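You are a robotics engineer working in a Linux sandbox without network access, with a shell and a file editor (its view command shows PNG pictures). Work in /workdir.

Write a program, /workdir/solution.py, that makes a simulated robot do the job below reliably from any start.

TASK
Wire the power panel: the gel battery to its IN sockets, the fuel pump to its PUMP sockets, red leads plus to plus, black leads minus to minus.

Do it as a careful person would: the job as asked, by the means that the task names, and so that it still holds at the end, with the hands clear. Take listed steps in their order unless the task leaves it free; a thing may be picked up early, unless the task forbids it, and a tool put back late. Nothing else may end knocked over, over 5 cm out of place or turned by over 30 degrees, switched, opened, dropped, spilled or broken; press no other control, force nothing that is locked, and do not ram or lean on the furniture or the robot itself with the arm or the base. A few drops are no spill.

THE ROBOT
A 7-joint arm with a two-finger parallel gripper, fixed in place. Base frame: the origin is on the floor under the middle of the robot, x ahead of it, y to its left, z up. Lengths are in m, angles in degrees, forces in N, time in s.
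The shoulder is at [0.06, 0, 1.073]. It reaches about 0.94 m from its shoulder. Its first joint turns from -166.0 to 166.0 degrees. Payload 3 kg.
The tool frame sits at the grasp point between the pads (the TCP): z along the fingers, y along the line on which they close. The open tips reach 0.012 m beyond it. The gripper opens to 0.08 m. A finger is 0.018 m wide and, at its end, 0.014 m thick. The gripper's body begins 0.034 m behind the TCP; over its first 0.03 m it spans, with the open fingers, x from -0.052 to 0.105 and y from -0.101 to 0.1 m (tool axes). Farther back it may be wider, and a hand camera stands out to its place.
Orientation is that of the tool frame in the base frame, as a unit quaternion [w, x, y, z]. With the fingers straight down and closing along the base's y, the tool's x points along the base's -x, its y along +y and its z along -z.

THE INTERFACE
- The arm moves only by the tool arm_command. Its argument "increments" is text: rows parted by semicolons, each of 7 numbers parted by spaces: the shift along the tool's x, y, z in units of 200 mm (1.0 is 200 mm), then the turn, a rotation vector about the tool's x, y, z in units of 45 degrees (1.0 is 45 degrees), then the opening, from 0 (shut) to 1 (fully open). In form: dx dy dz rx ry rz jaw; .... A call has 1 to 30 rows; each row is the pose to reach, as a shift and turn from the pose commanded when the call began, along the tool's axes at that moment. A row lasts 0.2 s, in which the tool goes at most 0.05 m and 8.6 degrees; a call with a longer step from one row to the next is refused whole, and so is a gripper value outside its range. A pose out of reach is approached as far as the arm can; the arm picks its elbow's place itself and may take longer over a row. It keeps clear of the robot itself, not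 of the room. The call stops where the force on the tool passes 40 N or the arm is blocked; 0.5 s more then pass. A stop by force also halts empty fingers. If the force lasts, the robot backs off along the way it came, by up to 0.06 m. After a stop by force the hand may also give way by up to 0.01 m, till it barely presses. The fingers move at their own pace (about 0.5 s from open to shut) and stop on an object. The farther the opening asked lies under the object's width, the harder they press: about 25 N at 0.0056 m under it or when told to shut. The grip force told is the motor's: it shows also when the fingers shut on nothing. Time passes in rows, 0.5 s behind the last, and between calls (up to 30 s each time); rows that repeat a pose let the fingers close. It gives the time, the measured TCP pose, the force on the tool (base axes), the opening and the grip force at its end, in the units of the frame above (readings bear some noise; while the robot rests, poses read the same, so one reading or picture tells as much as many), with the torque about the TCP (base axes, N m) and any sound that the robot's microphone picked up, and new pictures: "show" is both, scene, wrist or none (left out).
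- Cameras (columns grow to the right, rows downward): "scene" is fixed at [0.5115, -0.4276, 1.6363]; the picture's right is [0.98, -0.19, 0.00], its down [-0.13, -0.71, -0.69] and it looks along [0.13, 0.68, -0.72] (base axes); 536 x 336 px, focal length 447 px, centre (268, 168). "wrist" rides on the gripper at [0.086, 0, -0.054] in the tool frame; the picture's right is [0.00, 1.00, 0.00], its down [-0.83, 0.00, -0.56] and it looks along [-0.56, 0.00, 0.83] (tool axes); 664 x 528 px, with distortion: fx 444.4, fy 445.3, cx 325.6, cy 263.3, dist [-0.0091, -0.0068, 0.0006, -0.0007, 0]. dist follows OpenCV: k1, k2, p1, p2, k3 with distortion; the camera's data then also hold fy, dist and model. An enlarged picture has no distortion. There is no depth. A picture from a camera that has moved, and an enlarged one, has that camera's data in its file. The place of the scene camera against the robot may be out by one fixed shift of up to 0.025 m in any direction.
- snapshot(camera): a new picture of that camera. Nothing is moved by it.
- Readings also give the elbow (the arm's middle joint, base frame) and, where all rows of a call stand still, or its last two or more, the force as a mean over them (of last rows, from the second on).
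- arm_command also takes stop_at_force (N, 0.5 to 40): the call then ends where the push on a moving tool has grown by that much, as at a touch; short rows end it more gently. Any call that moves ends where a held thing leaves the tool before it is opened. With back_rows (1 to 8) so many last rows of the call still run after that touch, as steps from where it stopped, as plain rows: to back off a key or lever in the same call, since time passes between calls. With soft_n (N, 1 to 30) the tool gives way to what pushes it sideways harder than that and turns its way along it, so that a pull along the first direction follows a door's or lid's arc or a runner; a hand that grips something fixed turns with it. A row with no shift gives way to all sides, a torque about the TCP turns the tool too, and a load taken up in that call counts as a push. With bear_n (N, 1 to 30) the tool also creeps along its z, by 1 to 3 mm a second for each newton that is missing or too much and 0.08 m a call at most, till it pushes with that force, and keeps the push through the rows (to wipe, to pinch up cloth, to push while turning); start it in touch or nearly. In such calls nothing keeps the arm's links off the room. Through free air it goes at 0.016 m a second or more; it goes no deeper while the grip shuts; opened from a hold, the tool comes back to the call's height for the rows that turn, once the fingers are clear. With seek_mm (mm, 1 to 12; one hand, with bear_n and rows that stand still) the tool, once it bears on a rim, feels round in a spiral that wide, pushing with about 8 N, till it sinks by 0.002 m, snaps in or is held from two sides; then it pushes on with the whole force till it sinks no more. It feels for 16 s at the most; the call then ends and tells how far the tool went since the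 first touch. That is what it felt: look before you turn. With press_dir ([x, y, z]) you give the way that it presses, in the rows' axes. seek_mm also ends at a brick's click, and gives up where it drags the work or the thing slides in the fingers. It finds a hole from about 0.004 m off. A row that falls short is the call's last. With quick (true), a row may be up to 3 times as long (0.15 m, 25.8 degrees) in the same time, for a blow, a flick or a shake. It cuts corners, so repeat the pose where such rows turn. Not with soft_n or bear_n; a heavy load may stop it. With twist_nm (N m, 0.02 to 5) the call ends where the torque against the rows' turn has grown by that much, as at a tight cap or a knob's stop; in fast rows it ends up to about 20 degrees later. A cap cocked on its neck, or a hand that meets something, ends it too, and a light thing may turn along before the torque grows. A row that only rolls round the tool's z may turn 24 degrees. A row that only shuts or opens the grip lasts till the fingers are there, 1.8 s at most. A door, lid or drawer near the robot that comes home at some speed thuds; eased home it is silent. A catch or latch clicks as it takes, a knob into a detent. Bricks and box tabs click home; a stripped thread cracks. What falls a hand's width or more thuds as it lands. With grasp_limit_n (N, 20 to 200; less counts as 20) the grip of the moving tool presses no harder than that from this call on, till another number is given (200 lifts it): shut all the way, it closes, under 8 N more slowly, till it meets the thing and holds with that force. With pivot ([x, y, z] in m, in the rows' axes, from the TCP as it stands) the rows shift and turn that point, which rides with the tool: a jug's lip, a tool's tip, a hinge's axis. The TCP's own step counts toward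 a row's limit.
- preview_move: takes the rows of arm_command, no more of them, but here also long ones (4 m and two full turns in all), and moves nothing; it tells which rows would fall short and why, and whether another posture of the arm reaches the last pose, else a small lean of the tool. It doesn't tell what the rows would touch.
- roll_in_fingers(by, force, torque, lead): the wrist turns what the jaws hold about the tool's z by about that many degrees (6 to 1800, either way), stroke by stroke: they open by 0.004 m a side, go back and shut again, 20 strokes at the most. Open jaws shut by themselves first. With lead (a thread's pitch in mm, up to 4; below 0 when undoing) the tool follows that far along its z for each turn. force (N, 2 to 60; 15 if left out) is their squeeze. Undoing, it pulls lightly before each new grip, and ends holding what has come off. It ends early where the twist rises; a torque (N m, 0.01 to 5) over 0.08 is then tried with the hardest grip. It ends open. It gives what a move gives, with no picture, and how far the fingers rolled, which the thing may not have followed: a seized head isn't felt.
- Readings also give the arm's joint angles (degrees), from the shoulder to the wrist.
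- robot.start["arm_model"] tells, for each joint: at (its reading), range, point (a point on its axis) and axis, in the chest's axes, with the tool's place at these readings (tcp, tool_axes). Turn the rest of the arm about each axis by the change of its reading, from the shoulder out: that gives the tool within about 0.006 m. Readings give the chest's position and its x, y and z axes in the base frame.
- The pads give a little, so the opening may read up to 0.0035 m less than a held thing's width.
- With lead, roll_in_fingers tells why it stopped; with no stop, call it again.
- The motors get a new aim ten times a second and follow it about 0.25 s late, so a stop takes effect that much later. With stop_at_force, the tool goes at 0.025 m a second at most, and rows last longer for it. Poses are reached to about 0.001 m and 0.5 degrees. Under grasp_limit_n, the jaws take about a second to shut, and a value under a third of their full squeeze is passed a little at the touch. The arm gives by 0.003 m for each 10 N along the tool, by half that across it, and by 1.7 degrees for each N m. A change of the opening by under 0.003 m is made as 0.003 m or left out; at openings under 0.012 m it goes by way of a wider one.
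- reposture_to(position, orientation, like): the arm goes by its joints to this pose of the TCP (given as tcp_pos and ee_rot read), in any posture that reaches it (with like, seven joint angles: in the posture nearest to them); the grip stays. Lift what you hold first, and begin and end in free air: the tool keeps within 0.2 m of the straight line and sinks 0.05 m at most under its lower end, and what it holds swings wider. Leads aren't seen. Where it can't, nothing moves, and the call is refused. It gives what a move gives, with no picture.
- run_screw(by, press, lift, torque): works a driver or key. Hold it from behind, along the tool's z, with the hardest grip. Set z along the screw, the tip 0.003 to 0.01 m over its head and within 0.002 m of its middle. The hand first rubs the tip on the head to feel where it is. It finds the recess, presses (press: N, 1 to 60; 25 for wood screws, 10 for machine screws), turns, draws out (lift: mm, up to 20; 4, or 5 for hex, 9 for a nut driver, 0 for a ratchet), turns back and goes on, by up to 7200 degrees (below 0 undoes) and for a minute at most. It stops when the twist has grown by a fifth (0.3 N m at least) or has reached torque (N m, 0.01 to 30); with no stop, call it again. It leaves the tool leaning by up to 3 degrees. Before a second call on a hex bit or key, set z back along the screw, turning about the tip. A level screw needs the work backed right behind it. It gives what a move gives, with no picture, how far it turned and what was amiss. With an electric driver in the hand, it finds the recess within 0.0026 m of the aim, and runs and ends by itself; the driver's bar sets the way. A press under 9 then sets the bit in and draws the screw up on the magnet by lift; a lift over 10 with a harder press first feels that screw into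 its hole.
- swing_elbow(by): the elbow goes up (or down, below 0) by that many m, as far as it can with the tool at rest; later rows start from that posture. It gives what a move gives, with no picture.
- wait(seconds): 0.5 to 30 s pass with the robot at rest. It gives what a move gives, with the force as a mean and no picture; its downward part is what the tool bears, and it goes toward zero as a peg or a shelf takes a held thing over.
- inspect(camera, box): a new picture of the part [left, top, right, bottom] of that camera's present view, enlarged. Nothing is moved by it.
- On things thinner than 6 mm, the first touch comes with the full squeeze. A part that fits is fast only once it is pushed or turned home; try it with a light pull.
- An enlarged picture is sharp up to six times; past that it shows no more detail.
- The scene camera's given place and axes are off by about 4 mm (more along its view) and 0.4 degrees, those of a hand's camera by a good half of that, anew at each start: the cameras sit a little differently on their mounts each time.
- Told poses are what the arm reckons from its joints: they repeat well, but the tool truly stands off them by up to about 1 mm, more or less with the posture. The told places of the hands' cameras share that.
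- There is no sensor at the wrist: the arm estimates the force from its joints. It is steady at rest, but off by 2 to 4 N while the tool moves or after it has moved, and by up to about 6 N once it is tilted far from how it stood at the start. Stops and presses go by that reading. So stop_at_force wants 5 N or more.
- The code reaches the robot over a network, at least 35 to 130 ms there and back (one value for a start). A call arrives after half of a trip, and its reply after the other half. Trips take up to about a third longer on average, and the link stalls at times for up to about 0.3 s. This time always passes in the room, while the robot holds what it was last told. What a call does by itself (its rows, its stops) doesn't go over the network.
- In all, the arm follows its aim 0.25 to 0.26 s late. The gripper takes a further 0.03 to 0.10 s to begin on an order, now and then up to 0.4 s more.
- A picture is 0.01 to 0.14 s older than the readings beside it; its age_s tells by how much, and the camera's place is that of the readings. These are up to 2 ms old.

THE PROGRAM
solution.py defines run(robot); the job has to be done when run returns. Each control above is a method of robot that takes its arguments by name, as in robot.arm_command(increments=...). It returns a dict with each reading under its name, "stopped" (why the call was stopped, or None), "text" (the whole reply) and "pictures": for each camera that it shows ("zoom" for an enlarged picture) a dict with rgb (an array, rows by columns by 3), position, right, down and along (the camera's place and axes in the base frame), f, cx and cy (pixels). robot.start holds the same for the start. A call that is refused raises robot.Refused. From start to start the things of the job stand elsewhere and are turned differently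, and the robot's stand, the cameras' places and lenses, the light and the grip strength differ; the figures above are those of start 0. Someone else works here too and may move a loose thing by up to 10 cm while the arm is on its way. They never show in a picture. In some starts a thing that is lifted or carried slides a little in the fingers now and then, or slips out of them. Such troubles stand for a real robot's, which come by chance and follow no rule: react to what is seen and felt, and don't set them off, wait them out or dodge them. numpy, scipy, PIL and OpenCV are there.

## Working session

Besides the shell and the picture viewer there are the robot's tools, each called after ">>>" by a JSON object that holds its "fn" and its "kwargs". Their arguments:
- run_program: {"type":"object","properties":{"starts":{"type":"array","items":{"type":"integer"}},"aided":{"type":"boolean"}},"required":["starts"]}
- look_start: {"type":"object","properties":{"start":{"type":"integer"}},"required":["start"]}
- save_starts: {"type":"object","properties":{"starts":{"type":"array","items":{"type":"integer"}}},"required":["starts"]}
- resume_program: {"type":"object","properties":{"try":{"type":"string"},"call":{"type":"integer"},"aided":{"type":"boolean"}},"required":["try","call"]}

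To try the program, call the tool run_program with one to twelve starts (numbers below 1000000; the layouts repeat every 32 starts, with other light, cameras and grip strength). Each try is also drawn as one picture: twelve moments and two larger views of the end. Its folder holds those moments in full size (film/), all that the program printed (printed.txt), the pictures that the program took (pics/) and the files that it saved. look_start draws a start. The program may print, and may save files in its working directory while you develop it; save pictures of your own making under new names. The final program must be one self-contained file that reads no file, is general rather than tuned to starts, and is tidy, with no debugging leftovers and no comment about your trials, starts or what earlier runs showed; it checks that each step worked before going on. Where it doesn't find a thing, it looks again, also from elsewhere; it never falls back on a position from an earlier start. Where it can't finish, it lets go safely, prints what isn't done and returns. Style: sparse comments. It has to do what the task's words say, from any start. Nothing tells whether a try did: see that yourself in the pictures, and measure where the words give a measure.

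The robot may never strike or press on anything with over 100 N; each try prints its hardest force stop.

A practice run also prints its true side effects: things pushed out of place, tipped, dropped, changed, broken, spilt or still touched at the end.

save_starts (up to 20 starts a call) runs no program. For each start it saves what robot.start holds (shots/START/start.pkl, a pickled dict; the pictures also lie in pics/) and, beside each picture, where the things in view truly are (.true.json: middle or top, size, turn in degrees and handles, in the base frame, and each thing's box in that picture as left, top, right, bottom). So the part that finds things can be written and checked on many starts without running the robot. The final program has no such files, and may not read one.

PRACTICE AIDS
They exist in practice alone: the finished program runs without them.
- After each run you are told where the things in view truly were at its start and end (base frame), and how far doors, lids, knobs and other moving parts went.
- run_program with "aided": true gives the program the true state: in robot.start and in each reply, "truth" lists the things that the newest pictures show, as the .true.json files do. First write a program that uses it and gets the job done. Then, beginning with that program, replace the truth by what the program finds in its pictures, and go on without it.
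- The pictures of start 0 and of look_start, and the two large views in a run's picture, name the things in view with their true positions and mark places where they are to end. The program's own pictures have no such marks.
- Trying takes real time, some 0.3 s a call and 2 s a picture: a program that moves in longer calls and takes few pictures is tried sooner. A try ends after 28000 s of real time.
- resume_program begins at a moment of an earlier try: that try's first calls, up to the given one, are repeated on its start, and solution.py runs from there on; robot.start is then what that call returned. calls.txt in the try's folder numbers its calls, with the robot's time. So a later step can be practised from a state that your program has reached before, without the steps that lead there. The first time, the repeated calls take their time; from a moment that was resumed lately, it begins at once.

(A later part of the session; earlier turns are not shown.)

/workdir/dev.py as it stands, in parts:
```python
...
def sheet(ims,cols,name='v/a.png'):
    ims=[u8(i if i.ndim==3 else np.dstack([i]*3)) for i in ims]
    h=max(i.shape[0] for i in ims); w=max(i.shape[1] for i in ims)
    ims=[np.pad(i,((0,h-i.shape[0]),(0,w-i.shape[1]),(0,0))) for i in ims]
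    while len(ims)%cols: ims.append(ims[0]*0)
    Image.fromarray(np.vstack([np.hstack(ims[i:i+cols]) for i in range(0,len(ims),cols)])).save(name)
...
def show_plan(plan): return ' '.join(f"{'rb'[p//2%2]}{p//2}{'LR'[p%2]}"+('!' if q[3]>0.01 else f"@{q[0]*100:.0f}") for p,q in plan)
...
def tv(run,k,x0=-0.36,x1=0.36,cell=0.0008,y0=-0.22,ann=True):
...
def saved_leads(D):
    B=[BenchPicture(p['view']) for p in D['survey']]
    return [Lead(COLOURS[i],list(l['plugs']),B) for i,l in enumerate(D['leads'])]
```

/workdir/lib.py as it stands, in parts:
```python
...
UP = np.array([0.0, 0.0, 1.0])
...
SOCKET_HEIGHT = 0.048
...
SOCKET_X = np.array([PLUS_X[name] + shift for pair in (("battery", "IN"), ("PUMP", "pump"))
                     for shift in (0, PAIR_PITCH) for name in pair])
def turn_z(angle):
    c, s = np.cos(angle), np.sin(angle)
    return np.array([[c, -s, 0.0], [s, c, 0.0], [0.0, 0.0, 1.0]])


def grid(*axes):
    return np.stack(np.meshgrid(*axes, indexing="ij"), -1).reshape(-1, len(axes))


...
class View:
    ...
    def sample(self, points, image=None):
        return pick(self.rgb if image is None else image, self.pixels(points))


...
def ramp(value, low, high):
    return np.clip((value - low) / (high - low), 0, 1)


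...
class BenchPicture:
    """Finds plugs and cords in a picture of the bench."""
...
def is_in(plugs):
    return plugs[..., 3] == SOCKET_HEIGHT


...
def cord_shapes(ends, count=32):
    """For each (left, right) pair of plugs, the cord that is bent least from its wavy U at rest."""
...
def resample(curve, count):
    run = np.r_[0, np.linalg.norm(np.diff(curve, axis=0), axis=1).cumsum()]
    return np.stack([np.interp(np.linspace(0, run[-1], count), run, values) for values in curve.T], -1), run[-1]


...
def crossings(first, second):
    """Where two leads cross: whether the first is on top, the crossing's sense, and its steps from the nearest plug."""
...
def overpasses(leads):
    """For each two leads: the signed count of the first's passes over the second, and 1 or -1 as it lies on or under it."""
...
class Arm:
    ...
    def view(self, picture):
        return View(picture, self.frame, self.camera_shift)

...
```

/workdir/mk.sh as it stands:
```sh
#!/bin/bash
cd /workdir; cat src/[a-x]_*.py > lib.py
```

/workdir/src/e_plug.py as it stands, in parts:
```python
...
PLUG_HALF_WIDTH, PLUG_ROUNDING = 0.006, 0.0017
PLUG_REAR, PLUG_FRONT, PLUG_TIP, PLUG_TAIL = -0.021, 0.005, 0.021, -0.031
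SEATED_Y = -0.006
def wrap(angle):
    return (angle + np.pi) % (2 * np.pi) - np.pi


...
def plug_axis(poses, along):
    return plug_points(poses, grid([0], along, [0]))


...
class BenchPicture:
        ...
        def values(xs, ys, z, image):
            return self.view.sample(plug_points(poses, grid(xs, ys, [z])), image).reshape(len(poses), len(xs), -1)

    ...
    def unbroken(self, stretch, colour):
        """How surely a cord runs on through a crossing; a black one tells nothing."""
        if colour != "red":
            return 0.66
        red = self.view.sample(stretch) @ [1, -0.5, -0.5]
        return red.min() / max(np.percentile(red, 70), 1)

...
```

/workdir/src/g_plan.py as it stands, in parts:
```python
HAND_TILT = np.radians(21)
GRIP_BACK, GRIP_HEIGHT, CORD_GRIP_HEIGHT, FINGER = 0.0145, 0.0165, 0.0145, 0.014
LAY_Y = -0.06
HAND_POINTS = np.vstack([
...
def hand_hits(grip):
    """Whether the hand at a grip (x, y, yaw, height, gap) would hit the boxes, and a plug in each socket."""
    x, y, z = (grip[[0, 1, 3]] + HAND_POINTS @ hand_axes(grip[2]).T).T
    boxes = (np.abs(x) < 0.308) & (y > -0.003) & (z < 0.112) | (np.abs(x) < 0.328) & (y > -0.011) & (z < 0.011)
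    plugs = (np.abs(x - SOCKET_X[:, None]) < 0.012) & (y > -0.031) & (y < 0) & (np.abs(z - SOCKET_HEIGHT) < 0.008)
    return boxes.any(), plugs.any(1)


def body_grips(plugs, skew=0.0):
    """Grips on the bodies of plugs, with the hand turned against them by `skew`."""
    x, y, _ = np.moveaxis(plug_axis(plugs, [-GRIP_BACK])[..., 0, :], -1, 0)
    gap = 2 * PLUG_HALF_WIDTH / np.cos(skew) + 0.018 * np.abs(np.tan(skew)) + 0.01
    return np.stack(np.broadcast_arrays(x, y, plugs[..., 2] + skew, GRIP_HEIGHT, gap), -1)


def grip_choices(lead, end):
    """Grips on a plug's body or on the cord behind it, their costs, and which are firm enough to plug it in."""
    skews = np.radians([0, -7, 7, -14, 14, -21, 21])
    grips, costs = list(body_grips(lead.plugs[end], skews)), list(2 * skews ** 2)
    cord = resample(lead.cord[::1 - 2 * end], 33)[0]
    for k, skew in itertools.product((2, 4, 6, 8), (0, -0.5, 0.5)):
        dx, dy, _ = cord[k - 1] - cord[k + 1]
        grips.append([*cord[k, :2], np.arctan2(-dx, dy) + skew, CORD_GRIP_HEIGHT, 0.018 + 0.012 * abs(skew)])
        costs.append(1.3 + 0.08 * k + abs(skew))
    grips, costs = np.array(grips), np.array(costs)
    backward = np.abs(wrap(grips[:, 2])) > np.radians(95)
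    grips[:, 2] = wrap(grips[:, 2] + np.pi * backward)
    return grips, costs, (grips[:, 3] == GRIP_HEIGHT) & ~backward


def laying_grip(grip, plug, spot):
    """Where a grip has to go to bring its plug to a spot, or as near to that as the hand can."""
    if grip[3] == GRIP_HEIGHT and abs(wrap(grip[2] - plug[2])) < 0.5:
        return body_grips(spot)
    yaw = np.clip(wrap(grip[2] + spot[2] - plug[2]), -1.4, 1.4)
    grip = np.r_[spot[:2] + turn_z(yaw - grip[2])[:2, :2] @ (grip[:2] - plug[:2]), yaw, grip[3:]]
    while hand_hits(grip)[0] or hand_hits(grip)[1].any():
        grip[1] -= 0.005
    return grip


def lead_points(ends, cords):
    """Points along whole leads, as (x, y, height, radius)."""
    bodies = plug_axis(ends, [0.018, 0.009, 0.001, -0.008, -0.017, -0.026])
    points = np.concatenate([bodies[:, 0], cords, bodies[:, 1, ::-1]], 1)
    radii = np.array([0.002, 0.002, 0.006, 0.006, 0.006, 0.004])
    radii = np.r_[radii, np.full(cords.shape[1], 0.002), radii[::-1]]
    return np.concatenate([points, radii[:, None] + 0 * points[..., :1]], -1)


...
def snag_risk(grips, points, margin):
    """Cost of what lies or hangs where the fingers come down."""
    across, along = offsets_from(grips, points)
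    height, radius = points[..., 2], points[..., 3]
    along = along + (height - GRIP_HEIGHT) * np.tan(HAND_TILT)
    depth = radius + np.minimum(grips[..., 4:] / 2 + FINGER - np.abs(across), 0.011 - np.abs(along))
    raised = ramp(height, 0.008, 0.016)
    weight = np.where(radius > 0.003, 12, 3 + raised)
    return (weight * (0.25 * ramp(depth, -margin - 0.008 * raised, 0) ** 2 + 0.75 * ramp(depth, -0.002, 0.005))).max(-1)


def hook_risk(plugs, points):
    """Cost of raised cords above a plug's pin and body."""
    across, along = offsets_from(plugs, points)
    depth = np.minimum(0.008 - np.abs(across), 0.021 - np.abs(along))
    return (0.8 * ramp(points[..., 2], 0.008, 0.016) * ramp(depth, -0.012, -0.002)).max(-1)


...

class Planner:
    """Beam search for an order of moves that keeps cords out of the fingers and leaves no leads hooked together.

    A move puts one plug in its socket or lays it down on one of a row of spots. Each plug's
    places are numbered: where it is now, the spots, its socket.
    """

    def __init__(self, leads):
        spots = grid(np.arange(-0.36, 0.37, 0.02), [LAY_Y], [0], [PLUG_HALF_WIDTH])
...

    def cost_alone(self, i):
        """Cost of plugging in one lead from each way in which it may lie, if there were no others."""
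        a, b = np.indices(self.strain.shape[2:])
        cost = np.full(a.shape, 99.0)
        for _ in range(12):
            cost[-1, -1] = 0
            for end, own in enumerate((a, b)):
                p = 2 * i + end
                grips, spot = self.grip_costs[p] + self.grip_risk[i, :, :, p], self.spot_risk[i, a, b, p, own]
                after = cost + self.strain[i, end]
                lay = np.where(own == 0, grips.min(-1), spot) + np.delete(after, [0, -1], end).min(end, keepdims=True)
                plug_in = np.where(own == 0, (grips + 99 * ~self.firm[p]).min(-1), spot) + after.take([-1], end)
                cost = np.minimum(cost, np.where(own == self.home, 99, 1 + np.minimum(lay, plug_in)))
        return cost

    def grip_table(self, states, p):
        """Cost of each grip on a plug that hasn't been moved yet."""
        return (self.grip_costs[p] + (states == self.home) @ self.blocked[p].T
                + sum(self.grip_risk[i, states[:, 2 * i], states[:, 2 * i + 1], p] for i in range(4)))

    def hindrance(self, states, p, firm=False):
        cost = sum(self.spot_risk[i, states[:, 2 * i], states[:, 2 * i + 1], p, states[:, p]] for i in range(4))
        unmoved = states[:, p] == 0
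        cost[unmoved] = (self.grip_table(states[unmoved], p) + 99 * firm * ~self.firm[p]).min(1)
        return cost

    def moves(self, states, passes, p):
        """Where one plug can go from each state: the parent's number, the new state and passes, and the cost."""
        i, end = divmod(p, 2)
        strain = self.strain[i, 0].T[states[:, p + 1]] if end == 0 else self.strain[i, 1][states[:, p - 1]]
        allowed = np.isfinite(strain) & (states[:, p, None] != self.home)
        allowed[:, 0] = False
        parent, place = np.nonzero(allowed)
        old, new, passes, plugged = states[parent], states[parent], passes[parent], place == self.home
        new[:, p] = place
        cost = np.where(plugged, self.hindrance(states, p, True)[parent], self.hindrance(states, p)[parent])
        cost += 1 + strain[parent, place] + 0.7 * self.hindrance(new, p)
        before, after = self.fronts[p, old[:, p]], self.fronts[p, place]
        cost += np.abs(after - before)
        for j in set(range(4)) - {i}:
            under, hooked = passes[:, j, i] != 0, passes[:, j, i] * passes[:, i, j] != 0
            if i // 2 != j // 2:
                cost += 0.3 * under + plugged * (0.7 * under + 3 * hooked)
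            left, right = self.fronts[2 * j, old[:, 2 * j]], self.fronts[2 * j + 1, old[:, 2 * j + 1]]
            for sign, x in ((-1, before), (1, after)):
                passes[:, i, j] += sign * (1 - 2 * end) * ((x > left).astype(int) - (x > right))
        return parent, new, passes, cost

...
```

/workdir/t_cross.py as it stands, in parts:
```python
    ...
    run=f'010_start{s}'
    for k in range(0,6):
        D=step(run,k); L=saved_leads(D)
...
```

```bash
cd /workdir && sed -i 's/return 0.66/return 0.55/' src/e_plug.py && python3 - <<'EOF'
p='src/g_plan.py'; s=open(p).read()
s=s.replace("GRIP_BACK, GRIP_HEIGHT, CORD_GRIP_HEIGHT, FINGER = 0.0145, 0.0165, 0.0145, 0.014\nLAY_Y = -0.06",
"GRIP_BACK, FINGER, FINGER_DROP = 0.0145, 0.014, 0.0144\nGRIP_HEIGHT, HIGH_GRIP_HEIGHT, CORD_GRIP_HEIGHT = 0.0165, 0.0195, 0.014\nLAY_Y, BENCH_EDGE_Y = -0.062, -0.19")
s=s.replace("def body_grips(plugs, skew=0.0):","def body_grips(plugs, skew=0.0, height=GRIP_HEIGHT):").replace("plugs[..., 2] + skew, GRIP_HEIGHT, gap)","plugs[..., 2] + skew, height, gap)")
a=s.index('def grip_choices'); b=s.index('def lead_points')
s=s[:a]+'''def grip_choices(lead, end):
    """Grips on a plug's body or on the cord behind it, their costs, and which are firm enough to plug it in."""
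    skews, heights = grid(np.radians([0, -8, 8, -16, 16, -24, 24]), [GRIP_HEIGHT, HIGH_GRIP_HEIGHT]).T
    grips, costs = list(body_grips(lead.plugs[end], skews, heights)), list(2 * skews ** 2 + 0.3 * (heights > GRIP_HEIGHT))
    cord = resample(lead.cord[::1 - 2 * end], 33)[0]
    for k, skew in itertools.product((1, 2, 4, 6), (0, -0.5, 0.5)):
        dx, dy, _ = cord[k - 1] - cord[k + 1]
        grips.append([*cord[k, :2], np.arctan2(-dx, dy) + skew, CORD_GRIP_HEIGHT, 0.018 + 0.012 * abs(skew)])
        costs.append(2 + 0.2 * k + abs(skew) + 4 * (cord[k, 1] < BENCH_EDGE_Y) + 4 * (cord[k, 2] > 0.005))
    grips, costs = np.array(grips), np.array(costs)
    backward = np.abs(wrap(grips[:, 2])) > np.radians(95)
    grips[:, 2] = wrap(grips[:, 2] + np.pi * backward)
    return grips, costs, (grips[:, 3] == GRIP_HEIGHT) & ~backward


def laying_grip(grip, plug, spot):
    """Where a grip has to go to bring its plug to a spot, or as near to that as the hand can."""
    if grip[3] > CORD_GRIP_HEIGHT and abs(wrap(grip[2] - plug[2])) < 0.5:
        return body_grips(spot, 0.0, grip[3])
    yaw = np.clip(grip[2] + wrap(spot[2] - plug[2]), -1.4, 1.4)
    grip = np.r_[spot[:2] + turn_z(yaw - grip[2])[:2, :2] @ (grip[:2] - plug[:2]), yaw, grip[3:]]
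    while hand_hits(grip)[0] or hand_hits(grip)[1].any():
        grip[1] -= 0.005
    return grip


'''+s[b:]
s=s.replace("    weight = np.where(radius > 0.003, 12, 3 + raised)\n","    weight = np.where(radius > 0.003, 12, 2.2 + 1.8 * raised) * ramp(height + radius + FINGER_DROP - grips[..., 3:4], -0.001, 0.004)\n")
s=s[:s.index('class Planner')]+'''def footprints(points, reach):
    """One row for each set of points: the cells of the bench that they cover, widened by `reach` cells."""
    cells = np.clip(np.round(points[..., :2] / 0.007).astype(int) + 100, 1, 198) @ [200, 1]
    cells = (cells[..., None] + grid(*[np.arange(-reach, reach + 1)] * 2) @ [200, 1]).reshape(len(points), -1)
    return sparse.csr_matrix((np.ones(cells.size), cells.ravel(), np.arange(len(cells) + 1) * cells.shape[1]), (len(cells), 200 ** 2))


def best_of_kinds(costs, kinds, count):
    """The cheapest entries, thinned so that no kind crowds out the others."""
    order = np.lexsort((costs, kinds))
    rank = np.arange(len(order)) - np.searchsorted(kinds[order], kinds[order])
    return order[np.argsort(costs[order] + np.log1p(rank))[:count]]


class Planner:
    """Beam search for an order of moves that lifts no lead from under another and leaves none hooked together.

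    A move puts one plug in its socket or lays it down on one of a row of spots. Each plug's
    places are numbered: where it is now, the spots, its socket. A state holds the eight places.
    `tried` lists for each plug the grips and goals that were tried on it where it lies now.
    """

    def __init__(self, leads, tried):
        spots = grid(np.arange(-0.38, 0.37, 0.02), [LAY_Y], [0], [PLUG_HALF_WIDTH])
        plugs = np.concatenate([lead.plugs for lead in leads])
        self.places = np.array([[plug, *spots, [x, SEATED_Y, 0, SOCKET_HEIGHT]] for plug, x in zip(plugs, SOCKET_X)])
        self.home = len(spots) + 1
        self.start = np.where(is_in(plugs), self.home, 0)
        self.passes, self.layers = overpasses(leads)
        self.points = lead_points(plugs.reshape(4, 2, 4), np.array([resample(lead.cord, 33)[0] for lead in leads]))
        self.fronts = plug_axis(self.places, [PLUG_FRONT])[..., 0, 0]
        self.grips, self.grip_costs, self.firm = map(np.array, zip(*(grip_choices(leads[p // 2], p % 2) for p in range(8))))
        hits = [[hand_hits(grip) for grip in grips] for grips in self.grips]
        self.grip_costs += [[50 * boxes for boxes, _ in row] for row in hits]
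        self.blocked = 12.0 * np.array([[seated for _, seated in row] for row in hits])
        size = self.home + 1
        self.repeats = np.zeros((8, size))
        for p in range(8):
            for choice, goal in tried[p]:
                self.grip_costs[p, choice] += 0.5
                self.repeats[p] += 0.5 * (np.linalg.norm(self.places[p] - goal, axis=1) < 0.025)
        self.number = np.zeros((4, size, size), int)
        self.strain = np.full((4, 2, size, size), np.inf)
        self.spot_risk = np.zeros((4, size, size, 8, size), np.float32)
        self.grip_risk = np.zeros((4, size, size) + self.grip_costs.shape, np.float32)
        halves = [points[:, part] for points in map(self.tabulate, range(4), leads) for part in (np.s_[:24], np.s_[-24:])]
        narrow, wide = ([footprints(half, reach) for half in halves] for reach in (0, 1))
        self.touch = {(p, q): (narrow[p] @ wide[q].T).toarray() > 0 for p, q in itertools.permutations(range(8), 2)}
        self.to_go = np.array([self.cost_alone(i) for i in range(4)])

    def tabulate(self, i, lead):
        """For each way in which a lead may lie: the cost of getting it so, how it hinders each plug, and its points."""
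        a, b = grid(*[np.arange(self.home + 1)] * 2).T
        ends = np.stack([self.places[2 * i, a], self.places[2 * i + 1, b]], 1)
        span = np.diff(plug_axis(ends, [-0.015])[:, :, 0, :2], axis=1)[:, 0]
        gap, length = span[:, 0], np.linalg.norm(span, axis=1)
        now = (a == self.start[2 * i]) & (b == self.start[2 * i + 1])
        keep = (gap > 0.03) & (length < 0.225) | now
        a, b, ends, gap, length, now = (values[keep] for values in (a, b, ends, gap, length, now))
        self.number[i, a, b] = np.arange(len(a))
        for end, (own, other) in enumerate(((a, b), (b, a))):
            limit = np.where(other == self.home, 0.16, 0.148)
            self.strain[i, end, a, b] = (np.maximum(length - limit, 0) / 0.025) ** 2 + (np.maximum(0.08 - gap, 0) / 0.028) ** 2
            # A loose plug turns outward as the cord is stretched, and inward as it is squeezed.
            swing = 7 * (gap - np.where(own == 0, gap[now], 0.115)) * (own != self.home)
            ends[:, end, 2] += (1 - 2 * end) * np.clip(swing, -0.5, 0.7)
        cords = cord_shapes(ends)
        cords[now] = resample(lead.cord, cords.shape[1])[0]
        points = lead_points(ends, cords)
        spots = self.places[0, 1:-1, None]
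        on_spots = (snag_risk(body_grips(spots), points, 0.016) + hook_risk(spots, points)).T
        for p in range(8):
            others = points
            if p // 2 == i:
                own, others = ((a, points[:, 19:]), (b, points[:, :-19]))[p % 2]
                self.spot_risk[i, a, b, p, own] = snag_risk(body_grips(ends[:, p % 2]), others, 0.008) * (own != self.home)
            else:
                self.spot_risk[i, a, b, p, 1:-1] = on_spots
            self.grip_risk[i, a, b, p] = (snag_risk(self.grips[p, :, None], others, 0.006) + hook_risk(self.places[p, 0], others)).T
        return points

'''+s[s.index('    def cost_alone'):s.index('    def moves(')]+'''    def contact(self, states, p, j):
        """Whether the half of a lead that ends in plug p touches each half of lead j."""
        own, other = (self.number[i, states[:, 2 * i], states[:, 2 * i + 1]] for i in (p // 2, j))
        return np.stack([self.touch[p, q][own, other] for q in (2 * j, 2 * j + 1)], 1)

    def moves(self, states, passes, layers, p):
        """Where one plug can go from each state: the parent's number, the new state, passes and layers, and the cost."""
        i, end = divmod(p, 2)
        strain = self.strain[i, 0].T[states[:, p + 1]] if end == 0 else self.strain[i, 1][states[:, p - 1]]
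        allowed = np.isfinite(strain) & (states[:, p, None] != self.home)
        allowed[:, 0] = False
        parent, place = np.nonzero(allowed)
        old, new, passes, layers, plugged = states[parent], states[parent], passes[parent], layers[parent], place == self.home
        new[:, p] = place
        cost = np.where(plugged, self.hindrance(states, p, True)[parent], self.hindrance(states, p)[parent])
        cost += 1 + strain[parent, place] + 0.7 * self.hindrance(new, p) + self.repeats[p, place] * (old[:, p] == 0)
        before, after = self.fronts[p, old[:, p]], self.fronts[p, place]
        cost += np.abs(after - before)
        for j in set(range(4)) - {i}:
            same_side, under = i // 2 == j // 2, layers[:, i, j] < 0
            scooping = np.where(states[:, 2 * j:2 * j + 2] == self.home, 1.5 if same_side else 8, 6)
            near, far = (self.contact(states, p, j) * scooping).max(1)[parent], self.contact(states, p ^ 1, j).any(1)[parent]
            cost += under * np.maximum(near, 0.7 * far)
            twist = np.abs(passes[:, i, j] + passes[:, j, i])
            left, right = self.fronts[2 * j, old[:, 2 * j]], self.fronts[2 * j + 1, old[:, 2 * j + 1]]
            for sign, x in ((-1, before), (1, after)):
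                passes[:, i, j] += sign * (1 - 2 * end) * ((x > left).astype(np.int8) - (x > right))
            twist_left = np.abs(passes[:, i, j] + passes[:, j, i])
            layers[:, i, j] = np.where(under & far | (0 < twist_left) & (twist_left < twist), -1, 1)
            layers[:, j, i] = -layers[:, i, j]
            if not same_side:
                cost += self.contact(new, p, j).any(1) * (0.5 + 3 * plugged) + 2 * plugged * (twist_left > 1)
        return parent, new, passes, layers, cost

    def estimate(self, states, passes):
        """Cost still to come, apart from hindrances; in a finished state, the cost of what is left tangled."""
        total = sum(self.to_go[i, states[:, 2 * i], states[:, 2 * i + 1]] for i in range(4))
        done = (states == self.home).reshape(-1, 4, 2).all(-1)
        for i, j in itertools.combinations(range(4), 2):
            twist = np.abs(passes[:, i, j] + passes[:, j, i])
            total += 1.5 * (twist > 1) if i // 2 == j // 2 else twist * np.where(done[:, i] & done[:, j], 40, 3)
        return total

    def plan(self, width=1500):
        """The cheapest moves found, each as a plug's number and its new pose."""
        states, passes, layers = self.start[None], self.passes[None].astype(np.int8), self.layers[None].astype(np.int8)
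        costs, routes = np.zeros(1), np.zeros((1, 0, 2), int)
        self.cost, best_route, nearest = np.inf, [], np.inf
        mix = np.random.default_rng(0).integers(1, 2 ** 40, 40)
        while len(states) and routes.shape[1] < 32:
            options = [self.moves(states, passes, layers, p) for p in range(8)]
            moved = np.concatenate([np.full(len(option[0]), p) for p, option in enumerate(options)])
            parent, states, passes, layers, extra = map(np.concatenate, zip(*options))
            costs, to_come = costs[parent] + extra, self.estimate(states, passes)
            totals = costs + to_come
            kinds = np.c_[states == self.home, (passes + passes.swapaxes(1, 2))[:, :2, 2:].reshape(-1, 4)] @ mix[:12]
            order = np.flatnonzero(totals < self.cost)
            order = order[best_of_kinds(totals[order], kinds[order], 8 * width)]
            keys = np.c_[states[order], passes[order].reshape(-1, 16), layers[order].reshape(-1, 16)] @ mix
            order = order[np.unique(keys, return_index=True)[1]]
            outlook = totals[order] + 0.6 * sum(np.minimum(self.hindrance(states[order], p, True), 4) for p in range(8))
            order = order[best_of_kinds(outlook, kinds[order], width)]
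            states, passes, layers, costs, to_come = (values[order] for values in (states, passes, layers, costs, to_come))
            step = np.c_[moved[order], states[np.arange(len(order)), moved[order]]]
            routes = np.concatenate([routes[parent[order]], step[:, None]], 1)
            finished = np.where((states == self.home).all(1), costs + to_come, np.inf)
            promise = to_come + 0.2 * costs
            if finished.min(initial=np.inf) < self.cost:
                self.cost, best_route = finished.min(), routes[finished.argmin()]
            elif self.cost == np.inf and promise.min(initial=np.inf) < nearest:
                nearest, best_route = promise.min(), routes[promise.argmin()]
        return [(p, self.places[p, place]) for p, place in best_route]

    def best_grip(self, p, firm):
        return int(np.argmin(self.grip_table(self.start[None], p)[0] + 99 * firm * ~self.firm[p]))

    def spare_spot(self, p):
        """The best spot for a plug that has to be laid down."""
        _, states, passes, _, costs = self.moves(self.start[None], self.passes[None], self.layers[None], p)
        costs = costs + self.estimate(states, passes) + 999 * (states[:, p] == self.home)
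        return self.places[p, states[costs.argmin(), p]]
'''
open(p,'w').write(s)
EOF
./mk.sh; cat > t_plan.py <<'EOF'
from dev import *
import sys
def go(n,L):
    t=time.time(); P=Planner(L,[[]]*8); t1=time.time(); pl=P.plan(); t2=time.time(); p,q=pl[0]; P.spare_spot(p); g=P.best_grip(p,q[3]>0.01)
    o,l=overpasses(L)
    print(n,f'{t1-t:.1f}+{t2-t1:.1f}s',len(pl),round(P.cost,1),'g',g,' '.join(f'{i}/{j}:{o[i,j]},{o[j,i]}' for i,j in np.argwhere(l>0)),'|',show_plan(pl))
for s,k in [(s,0) for s in (0,3,7,16,18,19,20,22,23,24,25,27)]+[(20,1),(16,3),(16,5),(3,9),(3,10),(23,4),(19,3)]:
    go((s,k),saved_leads(step(f'010_start{s}',k)))
EOF
python3 t_plan.py
```

```text
(0, 0) 0.5+0.9s 17 24.4 g 0 1/2:-1,0 | r0L@-30 b3L@20 b3R@28 b3L! b1L@-18 b1R@-10 b1L! r2L@0 r2R@16 r2L! b1R@-4 r0R@-14 r0L! r0R! r2R! b3R! b1R!
(3, 0) 0.4+1.2s 21 34.1 g 0 2/1:2,1 | r2L@6 r2R@22 r2L@16 b1L@-4 b1R@2 r0L@-30 r0R@-14 r0L! r0R! r2L@8 b1R@14 r2R@24 r2L@20 b1R@4 r2L! r2R! b3R! b3L! b1L@-12 b1R! b1L!
(7, 0) 0.4+0.7s 10 19.7 g 0 0/1:-1,0 | r0R! r0L! r2R@12 b3R! r2R@16 r2L! r2R! b1L! b1R! b3L!
(16, 0) 0.4+0.6s 12 20.8 g 0 1/2:-1,0 | r0L@-30 r2L@0 b1R! r0R@-14 r0L! r0R! b3L! r2R@16 b1L! r2L! r2R! b3R!
(18, 0) 0.4+0.7s 11 19.1 g 0 0/1:-1,0 | r0L! r0R! r2L@8 r2R! b3R@34 b3L@18 b3R! b3L! r2L! b1L! b1R!
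(19, 0) 0.4+0.9s 16 26.5 g 0 2/1:1,0 | r0L@-32 r0R@-16 r0L@-24 r0R! r2R@18 r2L@12 r2R! b1R@2 r2L! b1L@-14 b1R! b1L! b3R@30 b3L! r0L! b3R!
(20, 0) 0.4+0.7s 12 21.5 g 0 1/2:-1,0 | b1L@-16 b1R@-10 b1L! r0L! b3R! r2L@0 b1R! r0R! r2R@16 r2L! r2R! b3L!
(22, 0) 0.4+0.6s 11 20.1 g 0  | b1R! r0R@-18 r0L@-24 r0R! r0L! r2L! r2R! b3R@30 b3L! b3R! b1L!
(23, 0) 0.4+0.7s 10 21.5 g 0 1/0:-1,-1 3/2:1,0 | b1L@-10 r0R@-16 b1L! r0L! r0R! b3L! b3R! r2L! r2R! b1R!
(24, 0) 0.4+0.5s 9 16.0 g 0 3/2:1,0 | r0L@-26 b3L! b3R! b1R! b1L! r0R! r0L! r2L! r2R!
(25, 0) 0.4+0.6s 11 17.9 g 0 3/2:-1,-1 | r0L@-26 b3R@28 b3L@12 b1R! b1L! r0R! r0L! r2L! r2R! b3L! b3R!
(27, 0) 0.4+0.8s 11 23.5 g 0 1/2:-1,0 | r0L! b1L@-10 b1R@-4 b3L@20 b3R! b1L! b1R! r0R! r2L! r2R! b3L!
(20, 1) 0.4+1.6s 5 inf g 0 2/1:-1,-1 | b3R! b3L! r2L@-8 b1L! r0L!
(16, 3) 0.4+0.6s 11 19.5 g 0 1/2:0,0 | b1R@-6 r0R@-16 b1L! r0L! b3R@28 b1R! r2R@16 r2L! r2R! r0R! b3R!
(16, 5) 0.4+1.4s 6 inf g 0 1/2:1,1 3/2:1,0 | r0R@-14 b3R! r2R! b1R! r0L! r0R!
(3, 9) 0.4+0.8s 16 27.8 g 0 2/1:1,1 | r0L! r2R@22 r2L@14 b1R@2 b1L@-4 r0R! r2L@8 b1R@12 r2R! r2L@18 b1R@4 b1L@-12 b1R! r2L! b3L! b1L!
(3, 10) 0.4+0.9s 18 36.2 g 0 1/2:2,2 | b1L@-10 b1R@-4 r2L@2 b1R@6 r2R@18 r2L@12 b1R@-4 r2L@2 b1R@8 r0L! r2L@12 r2R! b1R@-4 b1L! b1R! r0R! r2L! b3L!
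(23, 4) 0.4+0.3s 6 15.5 g 0 1/0:-1,-1 3/2:1,0 | b1L@-12 r0R! r0L! b3R! r2R! b1L!
(19, 3) 0.4+0.7s 13 22.0 g 1 2/1:1,0 | r2L@8 b3L@18 b3R! b3L! r2R! b1R@-4 b1L! r0L@-30 r0R@-14 r0L! r0R! r2L! b1R!
```

```bash
cd /workdir && python3 - <<'EOF'
p='src/g_plan.py'; s=open(p).read()
s=s.replace('''        allowed = np.isfinite(strain) & (states[:, p, None] != self.home)
        allowed[:, 0] = False
''','''        seated = states[:, p] == self.home
        hooked = np.abs(passes[:, i] + passes[:, :, i])[:, np.arange(4) // 2 != i // 2].max(1) > 1
        allowed = np.isfinite(strain) & (hooked | ~seated)[:, None]
        allowed[:, 0] = allowed[seated, -1] = False
''')
s=s.replace("        cost += np.abs(after - before)\n","        cost += np.abs(after - before) + 4 * seated[parent]\n")
s=s.replace("A move puts one plug in its socket or lays it down on one of a row of spots. Each plug's\n    places","A move puts one plug in its socket or lays it down on one of a row of spots; it is taken out\n    of its socket again only to unhook its lead. Each plug's\n    places")
open(p,'w').write(s)
EOF
./mk.sh; cat >> dev.py <<'EOF'
def explain(P,pl):
    st,pa,la=P.start[None],P.passes[None],P.layers[None]; out=[]
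    for p,q in pl:
        _,ns,npa,nl,c=P.moves(st,pa,la,p); k=[k for k in range(len(ns)) if np.allclose(P.places[p,ns[k,p]],q)][0]
        h=P.hindrance(st,p,q[3]>0.01)[0]; st,pa,la=ns[k:k+1],npa[k:k+1],nl[k:k+1]; out.append(f'{show_plan([(p,q)])}({c[k]:.1f} h{h:.1f})')
    return ' '.join(out)
EOF
sed -i 's/show_plan(pl))/explain(P,pl))/; s/^for s,k in .*/for s,k in eval(sys.argv[1]):/' t_plan.py; python3 t_plan.py "[(16,0),(0,0),(7,0),(22,0),(23,0),(27,0),(20,1),(16,5)]"; python3 -c "
from dev import *
sheet([tv('010_start3',k,-0.13,0.2,0.0008,-0.21) for k in (0,8,9,10,15,18)],3)"
```

```text
(16, 0) 0.5+0.7s 12 20.8 g 0 1/2:-1,0 | r0L@-30(1.1 h0.0) r2L@0(2.6 h0.0) b1R!(1.7 h0.0) r0R@-14(1.3 h0.0) r0L!(1.1 h0.0) r0R!(1.1 h0.0) b3L!(1.0 h0.0) r2R@16(1.8 h0.0) b1L!(3.9 h1.3) r2L!(1.4 h0.0) r2R!(1.8 h0.7) b3R!(2.0 h0.3)
(0, 0) 0.4+0.9s 17 24.4 g 0 1/2:-1,0 | r0L@-30(1.1 h0.0) b3L@20(1.3 h0.0) b3R@28(1.1 h0.0) b3L!(1.3 h0.0) b1L@-18(1.5 h0.0) b1R@-10(1.9 h0.3) b1L!(1.0 h0.0) r2L@0(1.1 h0.0) r2R@16(1.8 h0.0) r2L!(1.4 h0.0) b1R@-4(1.1 h0.0) r0R@-14(1.4 h0.0) r0L!(1.1 h0.0) r0R!(1.2 h0.2) r2R!(1.7 h0.6) b3R!(1.8 h0.1) b1R!(2.6 h0.0)
(7, 0) 0.3+0.7s 10 19.7 g 0 0/1:-1,0 | r0R!(1.0 h0.0) r0L!(1.0 h0.0) r2R@12(1.0 h0.0) b3R!(1.1 h0.0) r2R@16(1.1 h0.0) r2L!(1.4 h0.0) r2R!(1.1 h0.0) b1L!(7.3 h4.8) b1R!(1.0 h0.0) b3L!(3.7 h1.1)
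(22, 0) 0.4+0.6s 11 20.1 g 0  | b1R!(1.6 h0.0) r0R@-18(1.0 h0.0) r0L@-24(1.6 h0.0) r0R!(1.2 h0.0) r0L!(1.0 h0.0) r2L!(1.0 h0.0) r2R!(1.0 h0.0) b3R@30(2.3 h0.0) b3L!(4.2 h1.4) b3R!(1.0 h0.0) b1L!(4.1 h1.5)
(23, 0) 0.3+0.7s 10 21.5 g 0 1/0:-1,-1 3/2:1,0 | b1L@-10(1.9 h0.0) r0R@-16(2.2 h0.0) b1L!(2.6 h0.0) r0L!(1.6 h0.0) r0R!(1.6 h0.5) b3L!(1.0 h0.0) b3R!(1.0 h0.0) r2L!(3.7 h0.0) r2R!(4.1 h1.5) b1R!(1.7 h0.0)
(27, 0) 0.4+0.8s 11 23.5 g 0 1/2:-1,0 | r0L!(1.3 h0.0) b1L@-10(2.7 h0.0) b1R@-4(1.6 h0.0) b3L@20(1.8 h0.0) b3R!(1.4 h0.0) b1L!(1.4 h0.2) b1R!(1.0 h0.0) r0R!(3.3 h0.8) r2L!(2.8 h0.0) r2R!(1.1 h0.0) b3L!(5.2 h2.7)
(20, 1) 0.3+1.8s 5 inf g 0 2/1:-1,-1 | b3R!(1.8 h0.0) b3L!(1.1 h0.0) r2L@-8(7.6 h4.8) b1L!(1.3 h0.2) r0L!(1.7 h0.0)
(16, 5) 0.3+1.6s 6 inf g 0 1/2:1,1 3/2:1,0 | r0R@-14(1.4 h0.0) b3R!(1.0 h0.0) r2R!(5.8 h0.5) b1R!(5.9 h1.6) r0L!(1.1 h0.0) r0R!(1.1 h0.0)
```

View /workdir/v/a.png

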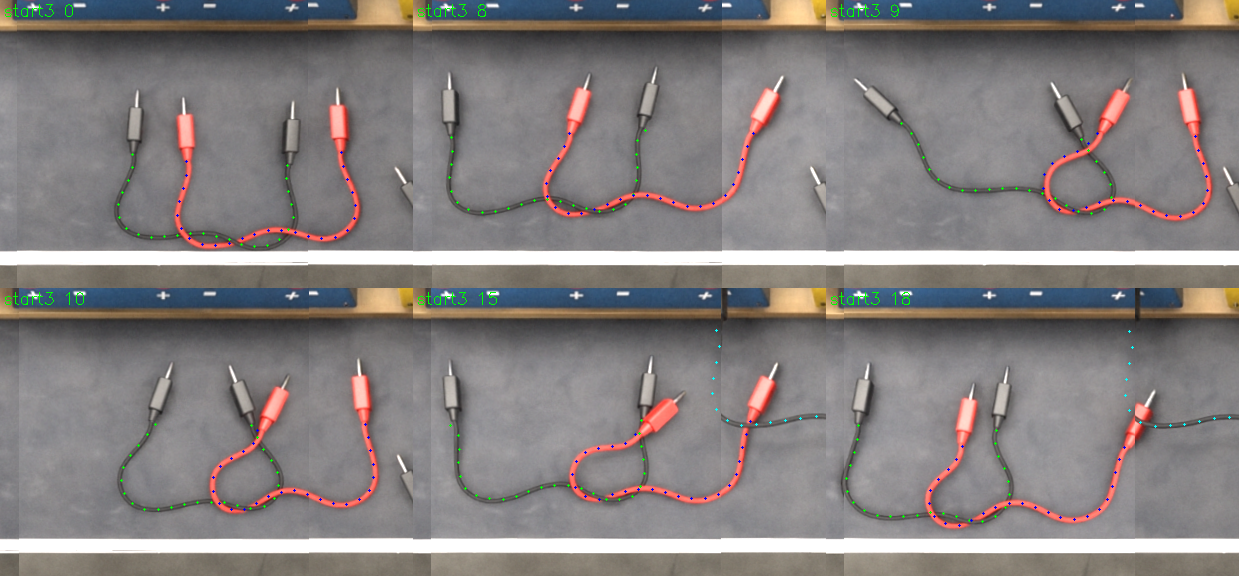

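```bash
cd /workdir && python3 - <<'EOF'
from dev import *
L=saved_leads(step('010_start3',10))
import lib
old=lib.BenchPicture.unbroken
def f(self,st,c):
    if c=='red': print(st.mean(0)*1000); print(self.view.sample(st)[::3].astype(int).T)
    return old(self,st,c)
lib.BenchPicture.unbroken=f
print(list(crossings(L[1],L[2])))
EOF
```

```text
[  45.461 -150.89     3.   ]
[[229 227 231 225 220 224 223 224 228 232]
 [ 91  87  83  81  81  82  81  81  78  81]
 [ 81  79  74  72  73  72  72  72  70  71]]
[  68.641 -155.326    3.   ]
[[170 132  99  76  74  76 112 192 221 231]
 [ 67  55  50  57  67  53  50  81  87  84]
 [ 62  50  45  55  65  53  48  74  78  73]]
[  91.669 -144.565    3.   ]
[[245 238 234 228 220 213 217 219 217 218]
 [ 93  88  87  82  80  77  83  83  84  82]
 [ 84  80  76  72  71  68  73  75  76  73]]
[ 74.839 -98.637   3.025]
[[183 111  80  83 111 166 177 196 221 226]
 [ 67  44  41  35  39  64  70  79  87  92]
 [ 61  42  41  33  35  57  63  72  79  83]]
[(np.False_, np.float64(-1.0), np.int64(37)), (np.True_, np.float64(1.0), np.int64(38)), (np.False_, np.float64(-1.0), np.int64(38)), (np.True_, np.float64(1.0), np.int64(5))]
```

```bash
cd /workdir && python3 - <<'EOF'
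p='src/e_plug.py'; s=open(p).read()
s=s.replace("        red = self.view.sample(stretch) @ [1, -0.5, -0.5]\n","""        across = np.cross(stretch[-1] - stretch[0], UP)
        lines = stretch + np.linspace(-0.002, 0.002, 5)[:, None, None] * across / (np.linalg.norm(across) + 1e-9)
        red = (self.view.sample(lines) @ [1, -0.5, -0.5]).max(0)
""")
open(p,'w').write(s)
p='src/g_plan.py'; s=open(p).read()
s=s.replace("LAY_Y, BENCH_EDGE_Y = -0.062, -0.19","LAY_Y, BENCH_EDGE_Y = -0.062, -0.19\nMOVE_COST = 0.7")
s=s.replace("99, 1 + np.minimum(lay, plug_in)","99, MOVE_COST + np.minimum(lay, plug_in)").replace("cost += 1 + strain","cost += MOVE_COST + strain")
s=s.replace("np.maximum(near, 0.7 * far)","np.maximum(near, (0.7 if same_side else 2) * far)")
s=s.replace("twist * np.where(done[:, i] & done[:, j], 40, 3)","np.maximum(3 * twist, 7 * twist - 4) + 30 * twist * (done[:, i] & done[:, j])")
s=s.replace("costs[order] + np.log1p(rank)","costs[order] + 2 * np.log1p(rank)")
s=s.replace("np.c_[states == self.home, (passes + passes.swapaxes(1, 2))[:, :2, 2:].reshape(-1, 4)] @ mix[:12]","np.c_[(states == self.home).reshape(-1, 4, 2).sum(-1), (passes + passes.swapaxes(1, 2))[:, :2, 2:].reshape(-1, 4)] @ mix[:8]")
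open(p,'w').write(s)
EOF
./mk.sh; sed -i 's/range(0,6)/range(0,11 if s==3 else 6)/' t_cross.py; python3 t_cross.py | tr -d ' '; python3 t_plan.py "[(16,0),(7,0),(22,0),(23,0),(27,0),(20,1),(16,5),(3,0),(3,10)]"
```

```text
55
[(3,8,0.07),(25,3,0.08),(3,3,0.08),(23,0,0.08),(3,9,0.08),(25,0,0.09),(3,0,0.09),(27,0,0.09),(25,1,0.09),(27,2,0.09),(3,7,0.1),(3,4,0.11),(24,0,0.11),(3,6,0.11),(3,10,0.11),(22,5,0.12),(22,5,0.12),(0,0,0.13),(23,0,0.14),(23,2,0.14),(16,0,0.14),(23,3,0.15),(16,4,0.16),(20,0,0.18),(27,2,0.34),(23,5,0.47),(3,7,0.95),(3,9,0.95),(7,0,0.96),(7,5,0.96),(7,3,0.96),(3,0,0.96),(25,0,0.96),(3,0,0.96),(3,6,0.96),(3,6,0.97),(3,10,0.97),(19,3,0.97),(3,3,0.97),(18,5,0.97),(19,0,0.97),(3,8,0.97),(23,3,0.97),(25,1,0.97),(3,4,0.97),(3,10,0.97),(23,2,0.97),(3,3,0.97),(7,2,0.98),(23,0,0.98),(3,9,0.98),(18,0,0.98),(3,4,0.98),(3,8,0.98),(3,7,0.99)]
(16, 0) 0.9+1.1s 12 18.5 g 0 1/2:-1,0 | b3L!(0.7 h0.0) r2L@0(3.6 h0.0) b1R!(1.4 h0.0) r0L@-30(0.8 h0.0) r0R@-14(1.0 h0.0) r0L!(0.8 h0.0) r0R!(0.8 h0.0) r2R@16(1.5 h0.0) r2L!(1.2 h0.1) r2R!(1.5 h0.7) b3R!(1.7 h0.3) b1L!(3.6 h1.3)
(7, 0) 0.6+1.3s 8 16.3 g 0 0/1:-1,0 | r0R!(0.7 h0.0) r0L!(0.7 h0.0) r2L!(1.4 h0.0) r2R!(0.8 h0.0) b1L!(7.0 h4.8) b1R!(0.7 h0.0) b3R!(1.5 h0.0) b3L!(3.4 h1.1)
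(22, 0) 0.6+1.3s 11 16.8 g 0  | b1R!(1.3 h0.0) r0R@-18(0.7 h0.0) r0L@-24(1.3 h0.0) r0R!(0.9 h0.0) r0L!(0.7 h0.0) r2L!(0.7 h0.0) r2R!(0.7 h0.0) b3R@30(2.0 h0.0) b3L!(3.9 h1.4) b3R!(0.7 h0.0) b1L!(3.8 h1.5)
(23, 0) 0.5+1.1s 10 18.5 g 0 1/0:-1,-1 3/2:1,0 | b1L@-10(1.6 h0.0) r0R@-16(1.9 h0.0) b1L!(2.3 h0.0) r0L!(1.3 h0.0) r0R!(1.3 h0.5) b3L!(0.7 h0.0) b3R!(0.7 h0.0) r2L!(3.4 h0.0) r2R!(3.8 h1.5) b1R!(1.4 h0.0)
(27, 0) 0.5+1.3s 13 20.0 g 0 1/2:-1,0 | r0L!(1.0 h0.0) b1L@-10(2.4 h0.0) b1R@-4(1.3 h0.0) r2R@16(0.7 h0.0) r2L!(1.1 h0.0) b1L!(1.1 h0.2) b1R!(0.7 h0.0) b3L@22(0.7 h0.0) b3R@28(1.3 h0.0) b3L!(1.1 h0.0) r0R!(3.0 h0.8) b3R!(0.7 h0.0) r2R!(4.9 h2.7)
(20, 1) 0.6+2.3s 6 inf g 0 2/1:-1,-1 | b3L@18(0.7 h0.0) b3R!(0.8 h0.0) b3L!(0.8 h0.0) r2L@-8(7.3 h4.8) b1L!(1.0 h0.2) r0L!(1.4 h0.0)
(16, 5) 0.5+1.0s 12 27.8 g 17 1/2:1,1 3/2:1,0 | b1R@-6(5.4 h3.5) r2L@0(6.1 h0.0) b1R@6(2.8 h0.0) r0R@-14(1.1 h0.0) b3R!(0.7 h0.0) r2L!(1.6 h0.0) r2R!(2.8 h0.5) b1R@-4(1.7 h0.8) r0L!(0.8 h0.0) r0R!(0.8 h0.0) b1L!(3.3 h1.0) b1R!(0.8 h0.0)
(3, 0) 0.5+1.6s 22 27.8 g 0 2/1:2,1 | r2L@6(1.5 h0.0) r2R@22(1.0 h0.0) r2L@16(1.7 h0.4) b1R@4(1.2 h0.0) r2L@10(0.8 h0.0) b1R@14(2.1 h0.0) r2R@26(1.2 h0.0) r2L@20(3.4 h2.1) b1R@4(1.2 h0.0) b1L@-12(1.0 h0.0) b1R@-4(0.8 h0.0) b1L!(0.9 h0.0) r0L@-30(0.7 h0.0) r0R@-14(1.1 h0.0) r0L!(0.8 h0.0) r0R!(0.9 h0.2) r2L@12(0.8 h0.0) r2R!(1.0 h0.3) r2L!(0.7 h0.0) b3R!(1.3 h0.0) b3L!(1.2 h0.5) b1R!(2.3 h0.0)
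(3, 10) 0.6+1.1s 16 24.7 g 0 2/1:1,1 | r0L!(1.3 h0.0) r0R!(0.8 h0.0) r2R@22(0.8 h0.0) r2L@12(3.5 h2.8) b1L@-4(0.8 h0.0) b1R@2(1.2 h0.0) r2L@8(0.7 h0.0) b1R@12(2.3 h0.0) r2R!(0.9 h0.0) r2L@18(3.9 h2.0) b1R@4(0.8 h0.0) b1L@-12(2.1 h0.0) b1R!(1.4 h0.0) r2L!(0.8 h0.0) b3L!(1.1 h0.4) b1L!(2.2 h1.5)
```

```bash
cd /workdir && sed -i 's/return 0.55/return 0.7/' src/e_plug.py && python3 - <<'EOF'
p='src/g_plan.py'; s=open(p).read()
a=s.index('    def moves('); b=s.index('    def estimate(')
s=s[:a]+'''    def burden(self, states, layers, p):
        """Cost of lifting a plug while other leads lie on its own: its cord may scoop up their loose plugs."""
        cost = np.zeros(len(states))
        for j in set(range(4)) - {p // 2}:
            under, same_side = np.flatnonzero(layers[:, p // 2, j] < 0), p // 4 == j // 2
            scooping = np.where(states[under, 2 * j:2 * j + 2] == self.home, 1.5 if same_side else 8, 6)
            near, far = self.contact(states[under], p, j), self.contact(states[under], p ^ 1, j)
            cost[under] += np.maximum(near * scooping, far * (0.5 if same_side else 3)).max(1)
        return cost

    def moves(self, states, passes, layers, p):
        """Where one plug can go from each state: the parent's number, the new state, passes and layers, and the cost."""
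        i, end = divmod(p, 2)
        strain = self.strain[i, 0].T[states[:, p + 1]] if end == 0 else self.strain[i, 1][states[:, p - 1]]
        seated = states[:, p] == self.home
        hooked = (passes[:, i] + passes[:, :, i])[:, np.arange(4) // 2 != i // 2].any(1)
        allowed = np.isfinite(strain) & (hooked | ~seated)[:, None]
        allowed[:, 0] = allowed[seated, -1] = False
        parent, place = np.nonzero(allowed)
        plugged = place == self.home
        cost = (MOVE_COST + 4 * seated + self.burden(states, layers, p))[parent] + strain[parent, place]
        cost += np.where(plugged, self.hindrance(states, p, True)[parent], self.hindrance(states, p)[parent])
        old, new, passes, layers = states[parent], states[parent], passes[parent], layers[parent]
        new[:, p] = place
        before, after = self.fronts[p, old[:, p]], self.fronts[p, place]
        cost += np.abs(after - before) + 0.7 * self.hindrance(new, p) + self.repeats[p, place] * (old[:, p] == 0)
        for j in set(range(4)) - {i}:
            twist = np.abs(passes[:, i, j] + passes[:, j, i])
            left, right = self.fronts[2 * j, old[:, 2 * j]], self.fronts[2 * j + 1, old[:, 2 * j + 1]]
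            for sign, x in ((-1, before), (1, after)):
                passes[:, i, j] += sign * (1 - 2 * end) * ((x > left).astype(np.int8) - (x > right))
            twist_left = np.abs(passes[:, i, j] + passes[:, j, i])
            stays_under = (layers[:, i, j] < 0) & self.contact(states, p ^ 1, j).any(1)[parent]
            layers[:, i, j] = np.where(stays_under | (0 < twist_left) & (twist_left < twist), -1, 1)
            layers[:, j, i] = -layers[:, i, j]
            if i // 2 != j // 2:
                # A cord follows its plug over another one only if it goes well past it.
                narrow = 1 - ramp(np.minimum(np.abs(after - left), np.abs(after - right)), 0.02, 0.07)
                cost += 2 * narrow * (twist_left != twist) + 2 * plugged * (twist_left > 0)
                cost += self.contact(new, p, j).any(1) * (0.5 + 3 * plugged)
        return parent, new, passes, layers, cost

'''+s[b:]
s=s.replace("outlook = totals[order] + 0.6 * sum(np.minimum(self.hindrance(states[order], p, True), 4) for p in range(8))",
"outlook = totals[order] + self.outlook(states[order], layers[order])")
s=s.replace('''    def plan(self''','''    def outlook(self, states, layers):
        """A guess at what the hindrances to the loose plugs will cost."""
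        return sum(W1 * np.minimum(self.hindrance(states, p, True) + self.burden(states, layers, p), W2)
                   * (states[:, p] != self.home) for p in range(8))

    def plan(self''')
s=s.replace("2 * np.log1p(rank)","W3 * np.log1p(rank)").replace("MOVE_COST = 0.7","MOVE_COST = 0.7\nW1, W2, W3 = 0.8, 4, 2")
open(p,'w').write(s)
EOF
./mk.sh; cat > t2.py <<'EOF'
from dev import *
import lib
S=[(16,0),(7,0),(22,0),(23,0),(27,0),(20,1),(16,5),(3,0),(0,0),(19,0)]
PS=[Planner(saved_leads(step(f'010_start{s}',k)),[[]]*8) for s,k in S]
for w1,w2,w3,w in [(0.8,4,2,1500),(1,6,2,1500),(0.5,4,2,1500),(1,3,2,1500),(0.8,4,0.7,1500),(0.8,4,5,1500),(1,6,2,6000)]:
    lib.W1,lib.W2,lib.W3=w1,w2,w3; t=time.time(); c=[]
    for P in PS: P.plan(w); c.append(P.cost)
    print(w1,w2,w3,w,np.round(c,1),round(sum(c),1),round((time.time()-t)/len(S),1))
EOF
python3 t2.py
```

```text
0.8 4 2 1500 [19.7 16.1 17.1 17.3 20.8 30.1 29.2 29.1 21.1 22.6] 223.0 1.3
1 6 2 1500 [19.7 16.1 17.3 17.3 20.8 31.2 29.2 32.5 21.1 23. ] 228.1 1.3
0.5 4 2 1500 [19.7 16.1 17.1 17.8 20.8 30.1 29.2 29.1 21.1 23.3] 224.2 1.3
1 3 2 1500 [19.7 16.1 17.1 17.3 20.8 30.1 29.2 29.1 20.9 22.6] 222.8 1.2
0.8 4 0.7 1500 [19.7  inf  inf 17.3 20.8 30.1  inf 35.5  inf 26. ] inf 1.6
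0.8 4 5 1500 [19.7 16.1 16.9 17.8 20.8 30.1 29.2 29.1 21.1 24. ] 224.8 1.1
1 6 2 6000 [19.7 16.1 16.9 17.3 19.8 29.7 29.2 27.7 20.5 22.1] 219.0 5.4
```

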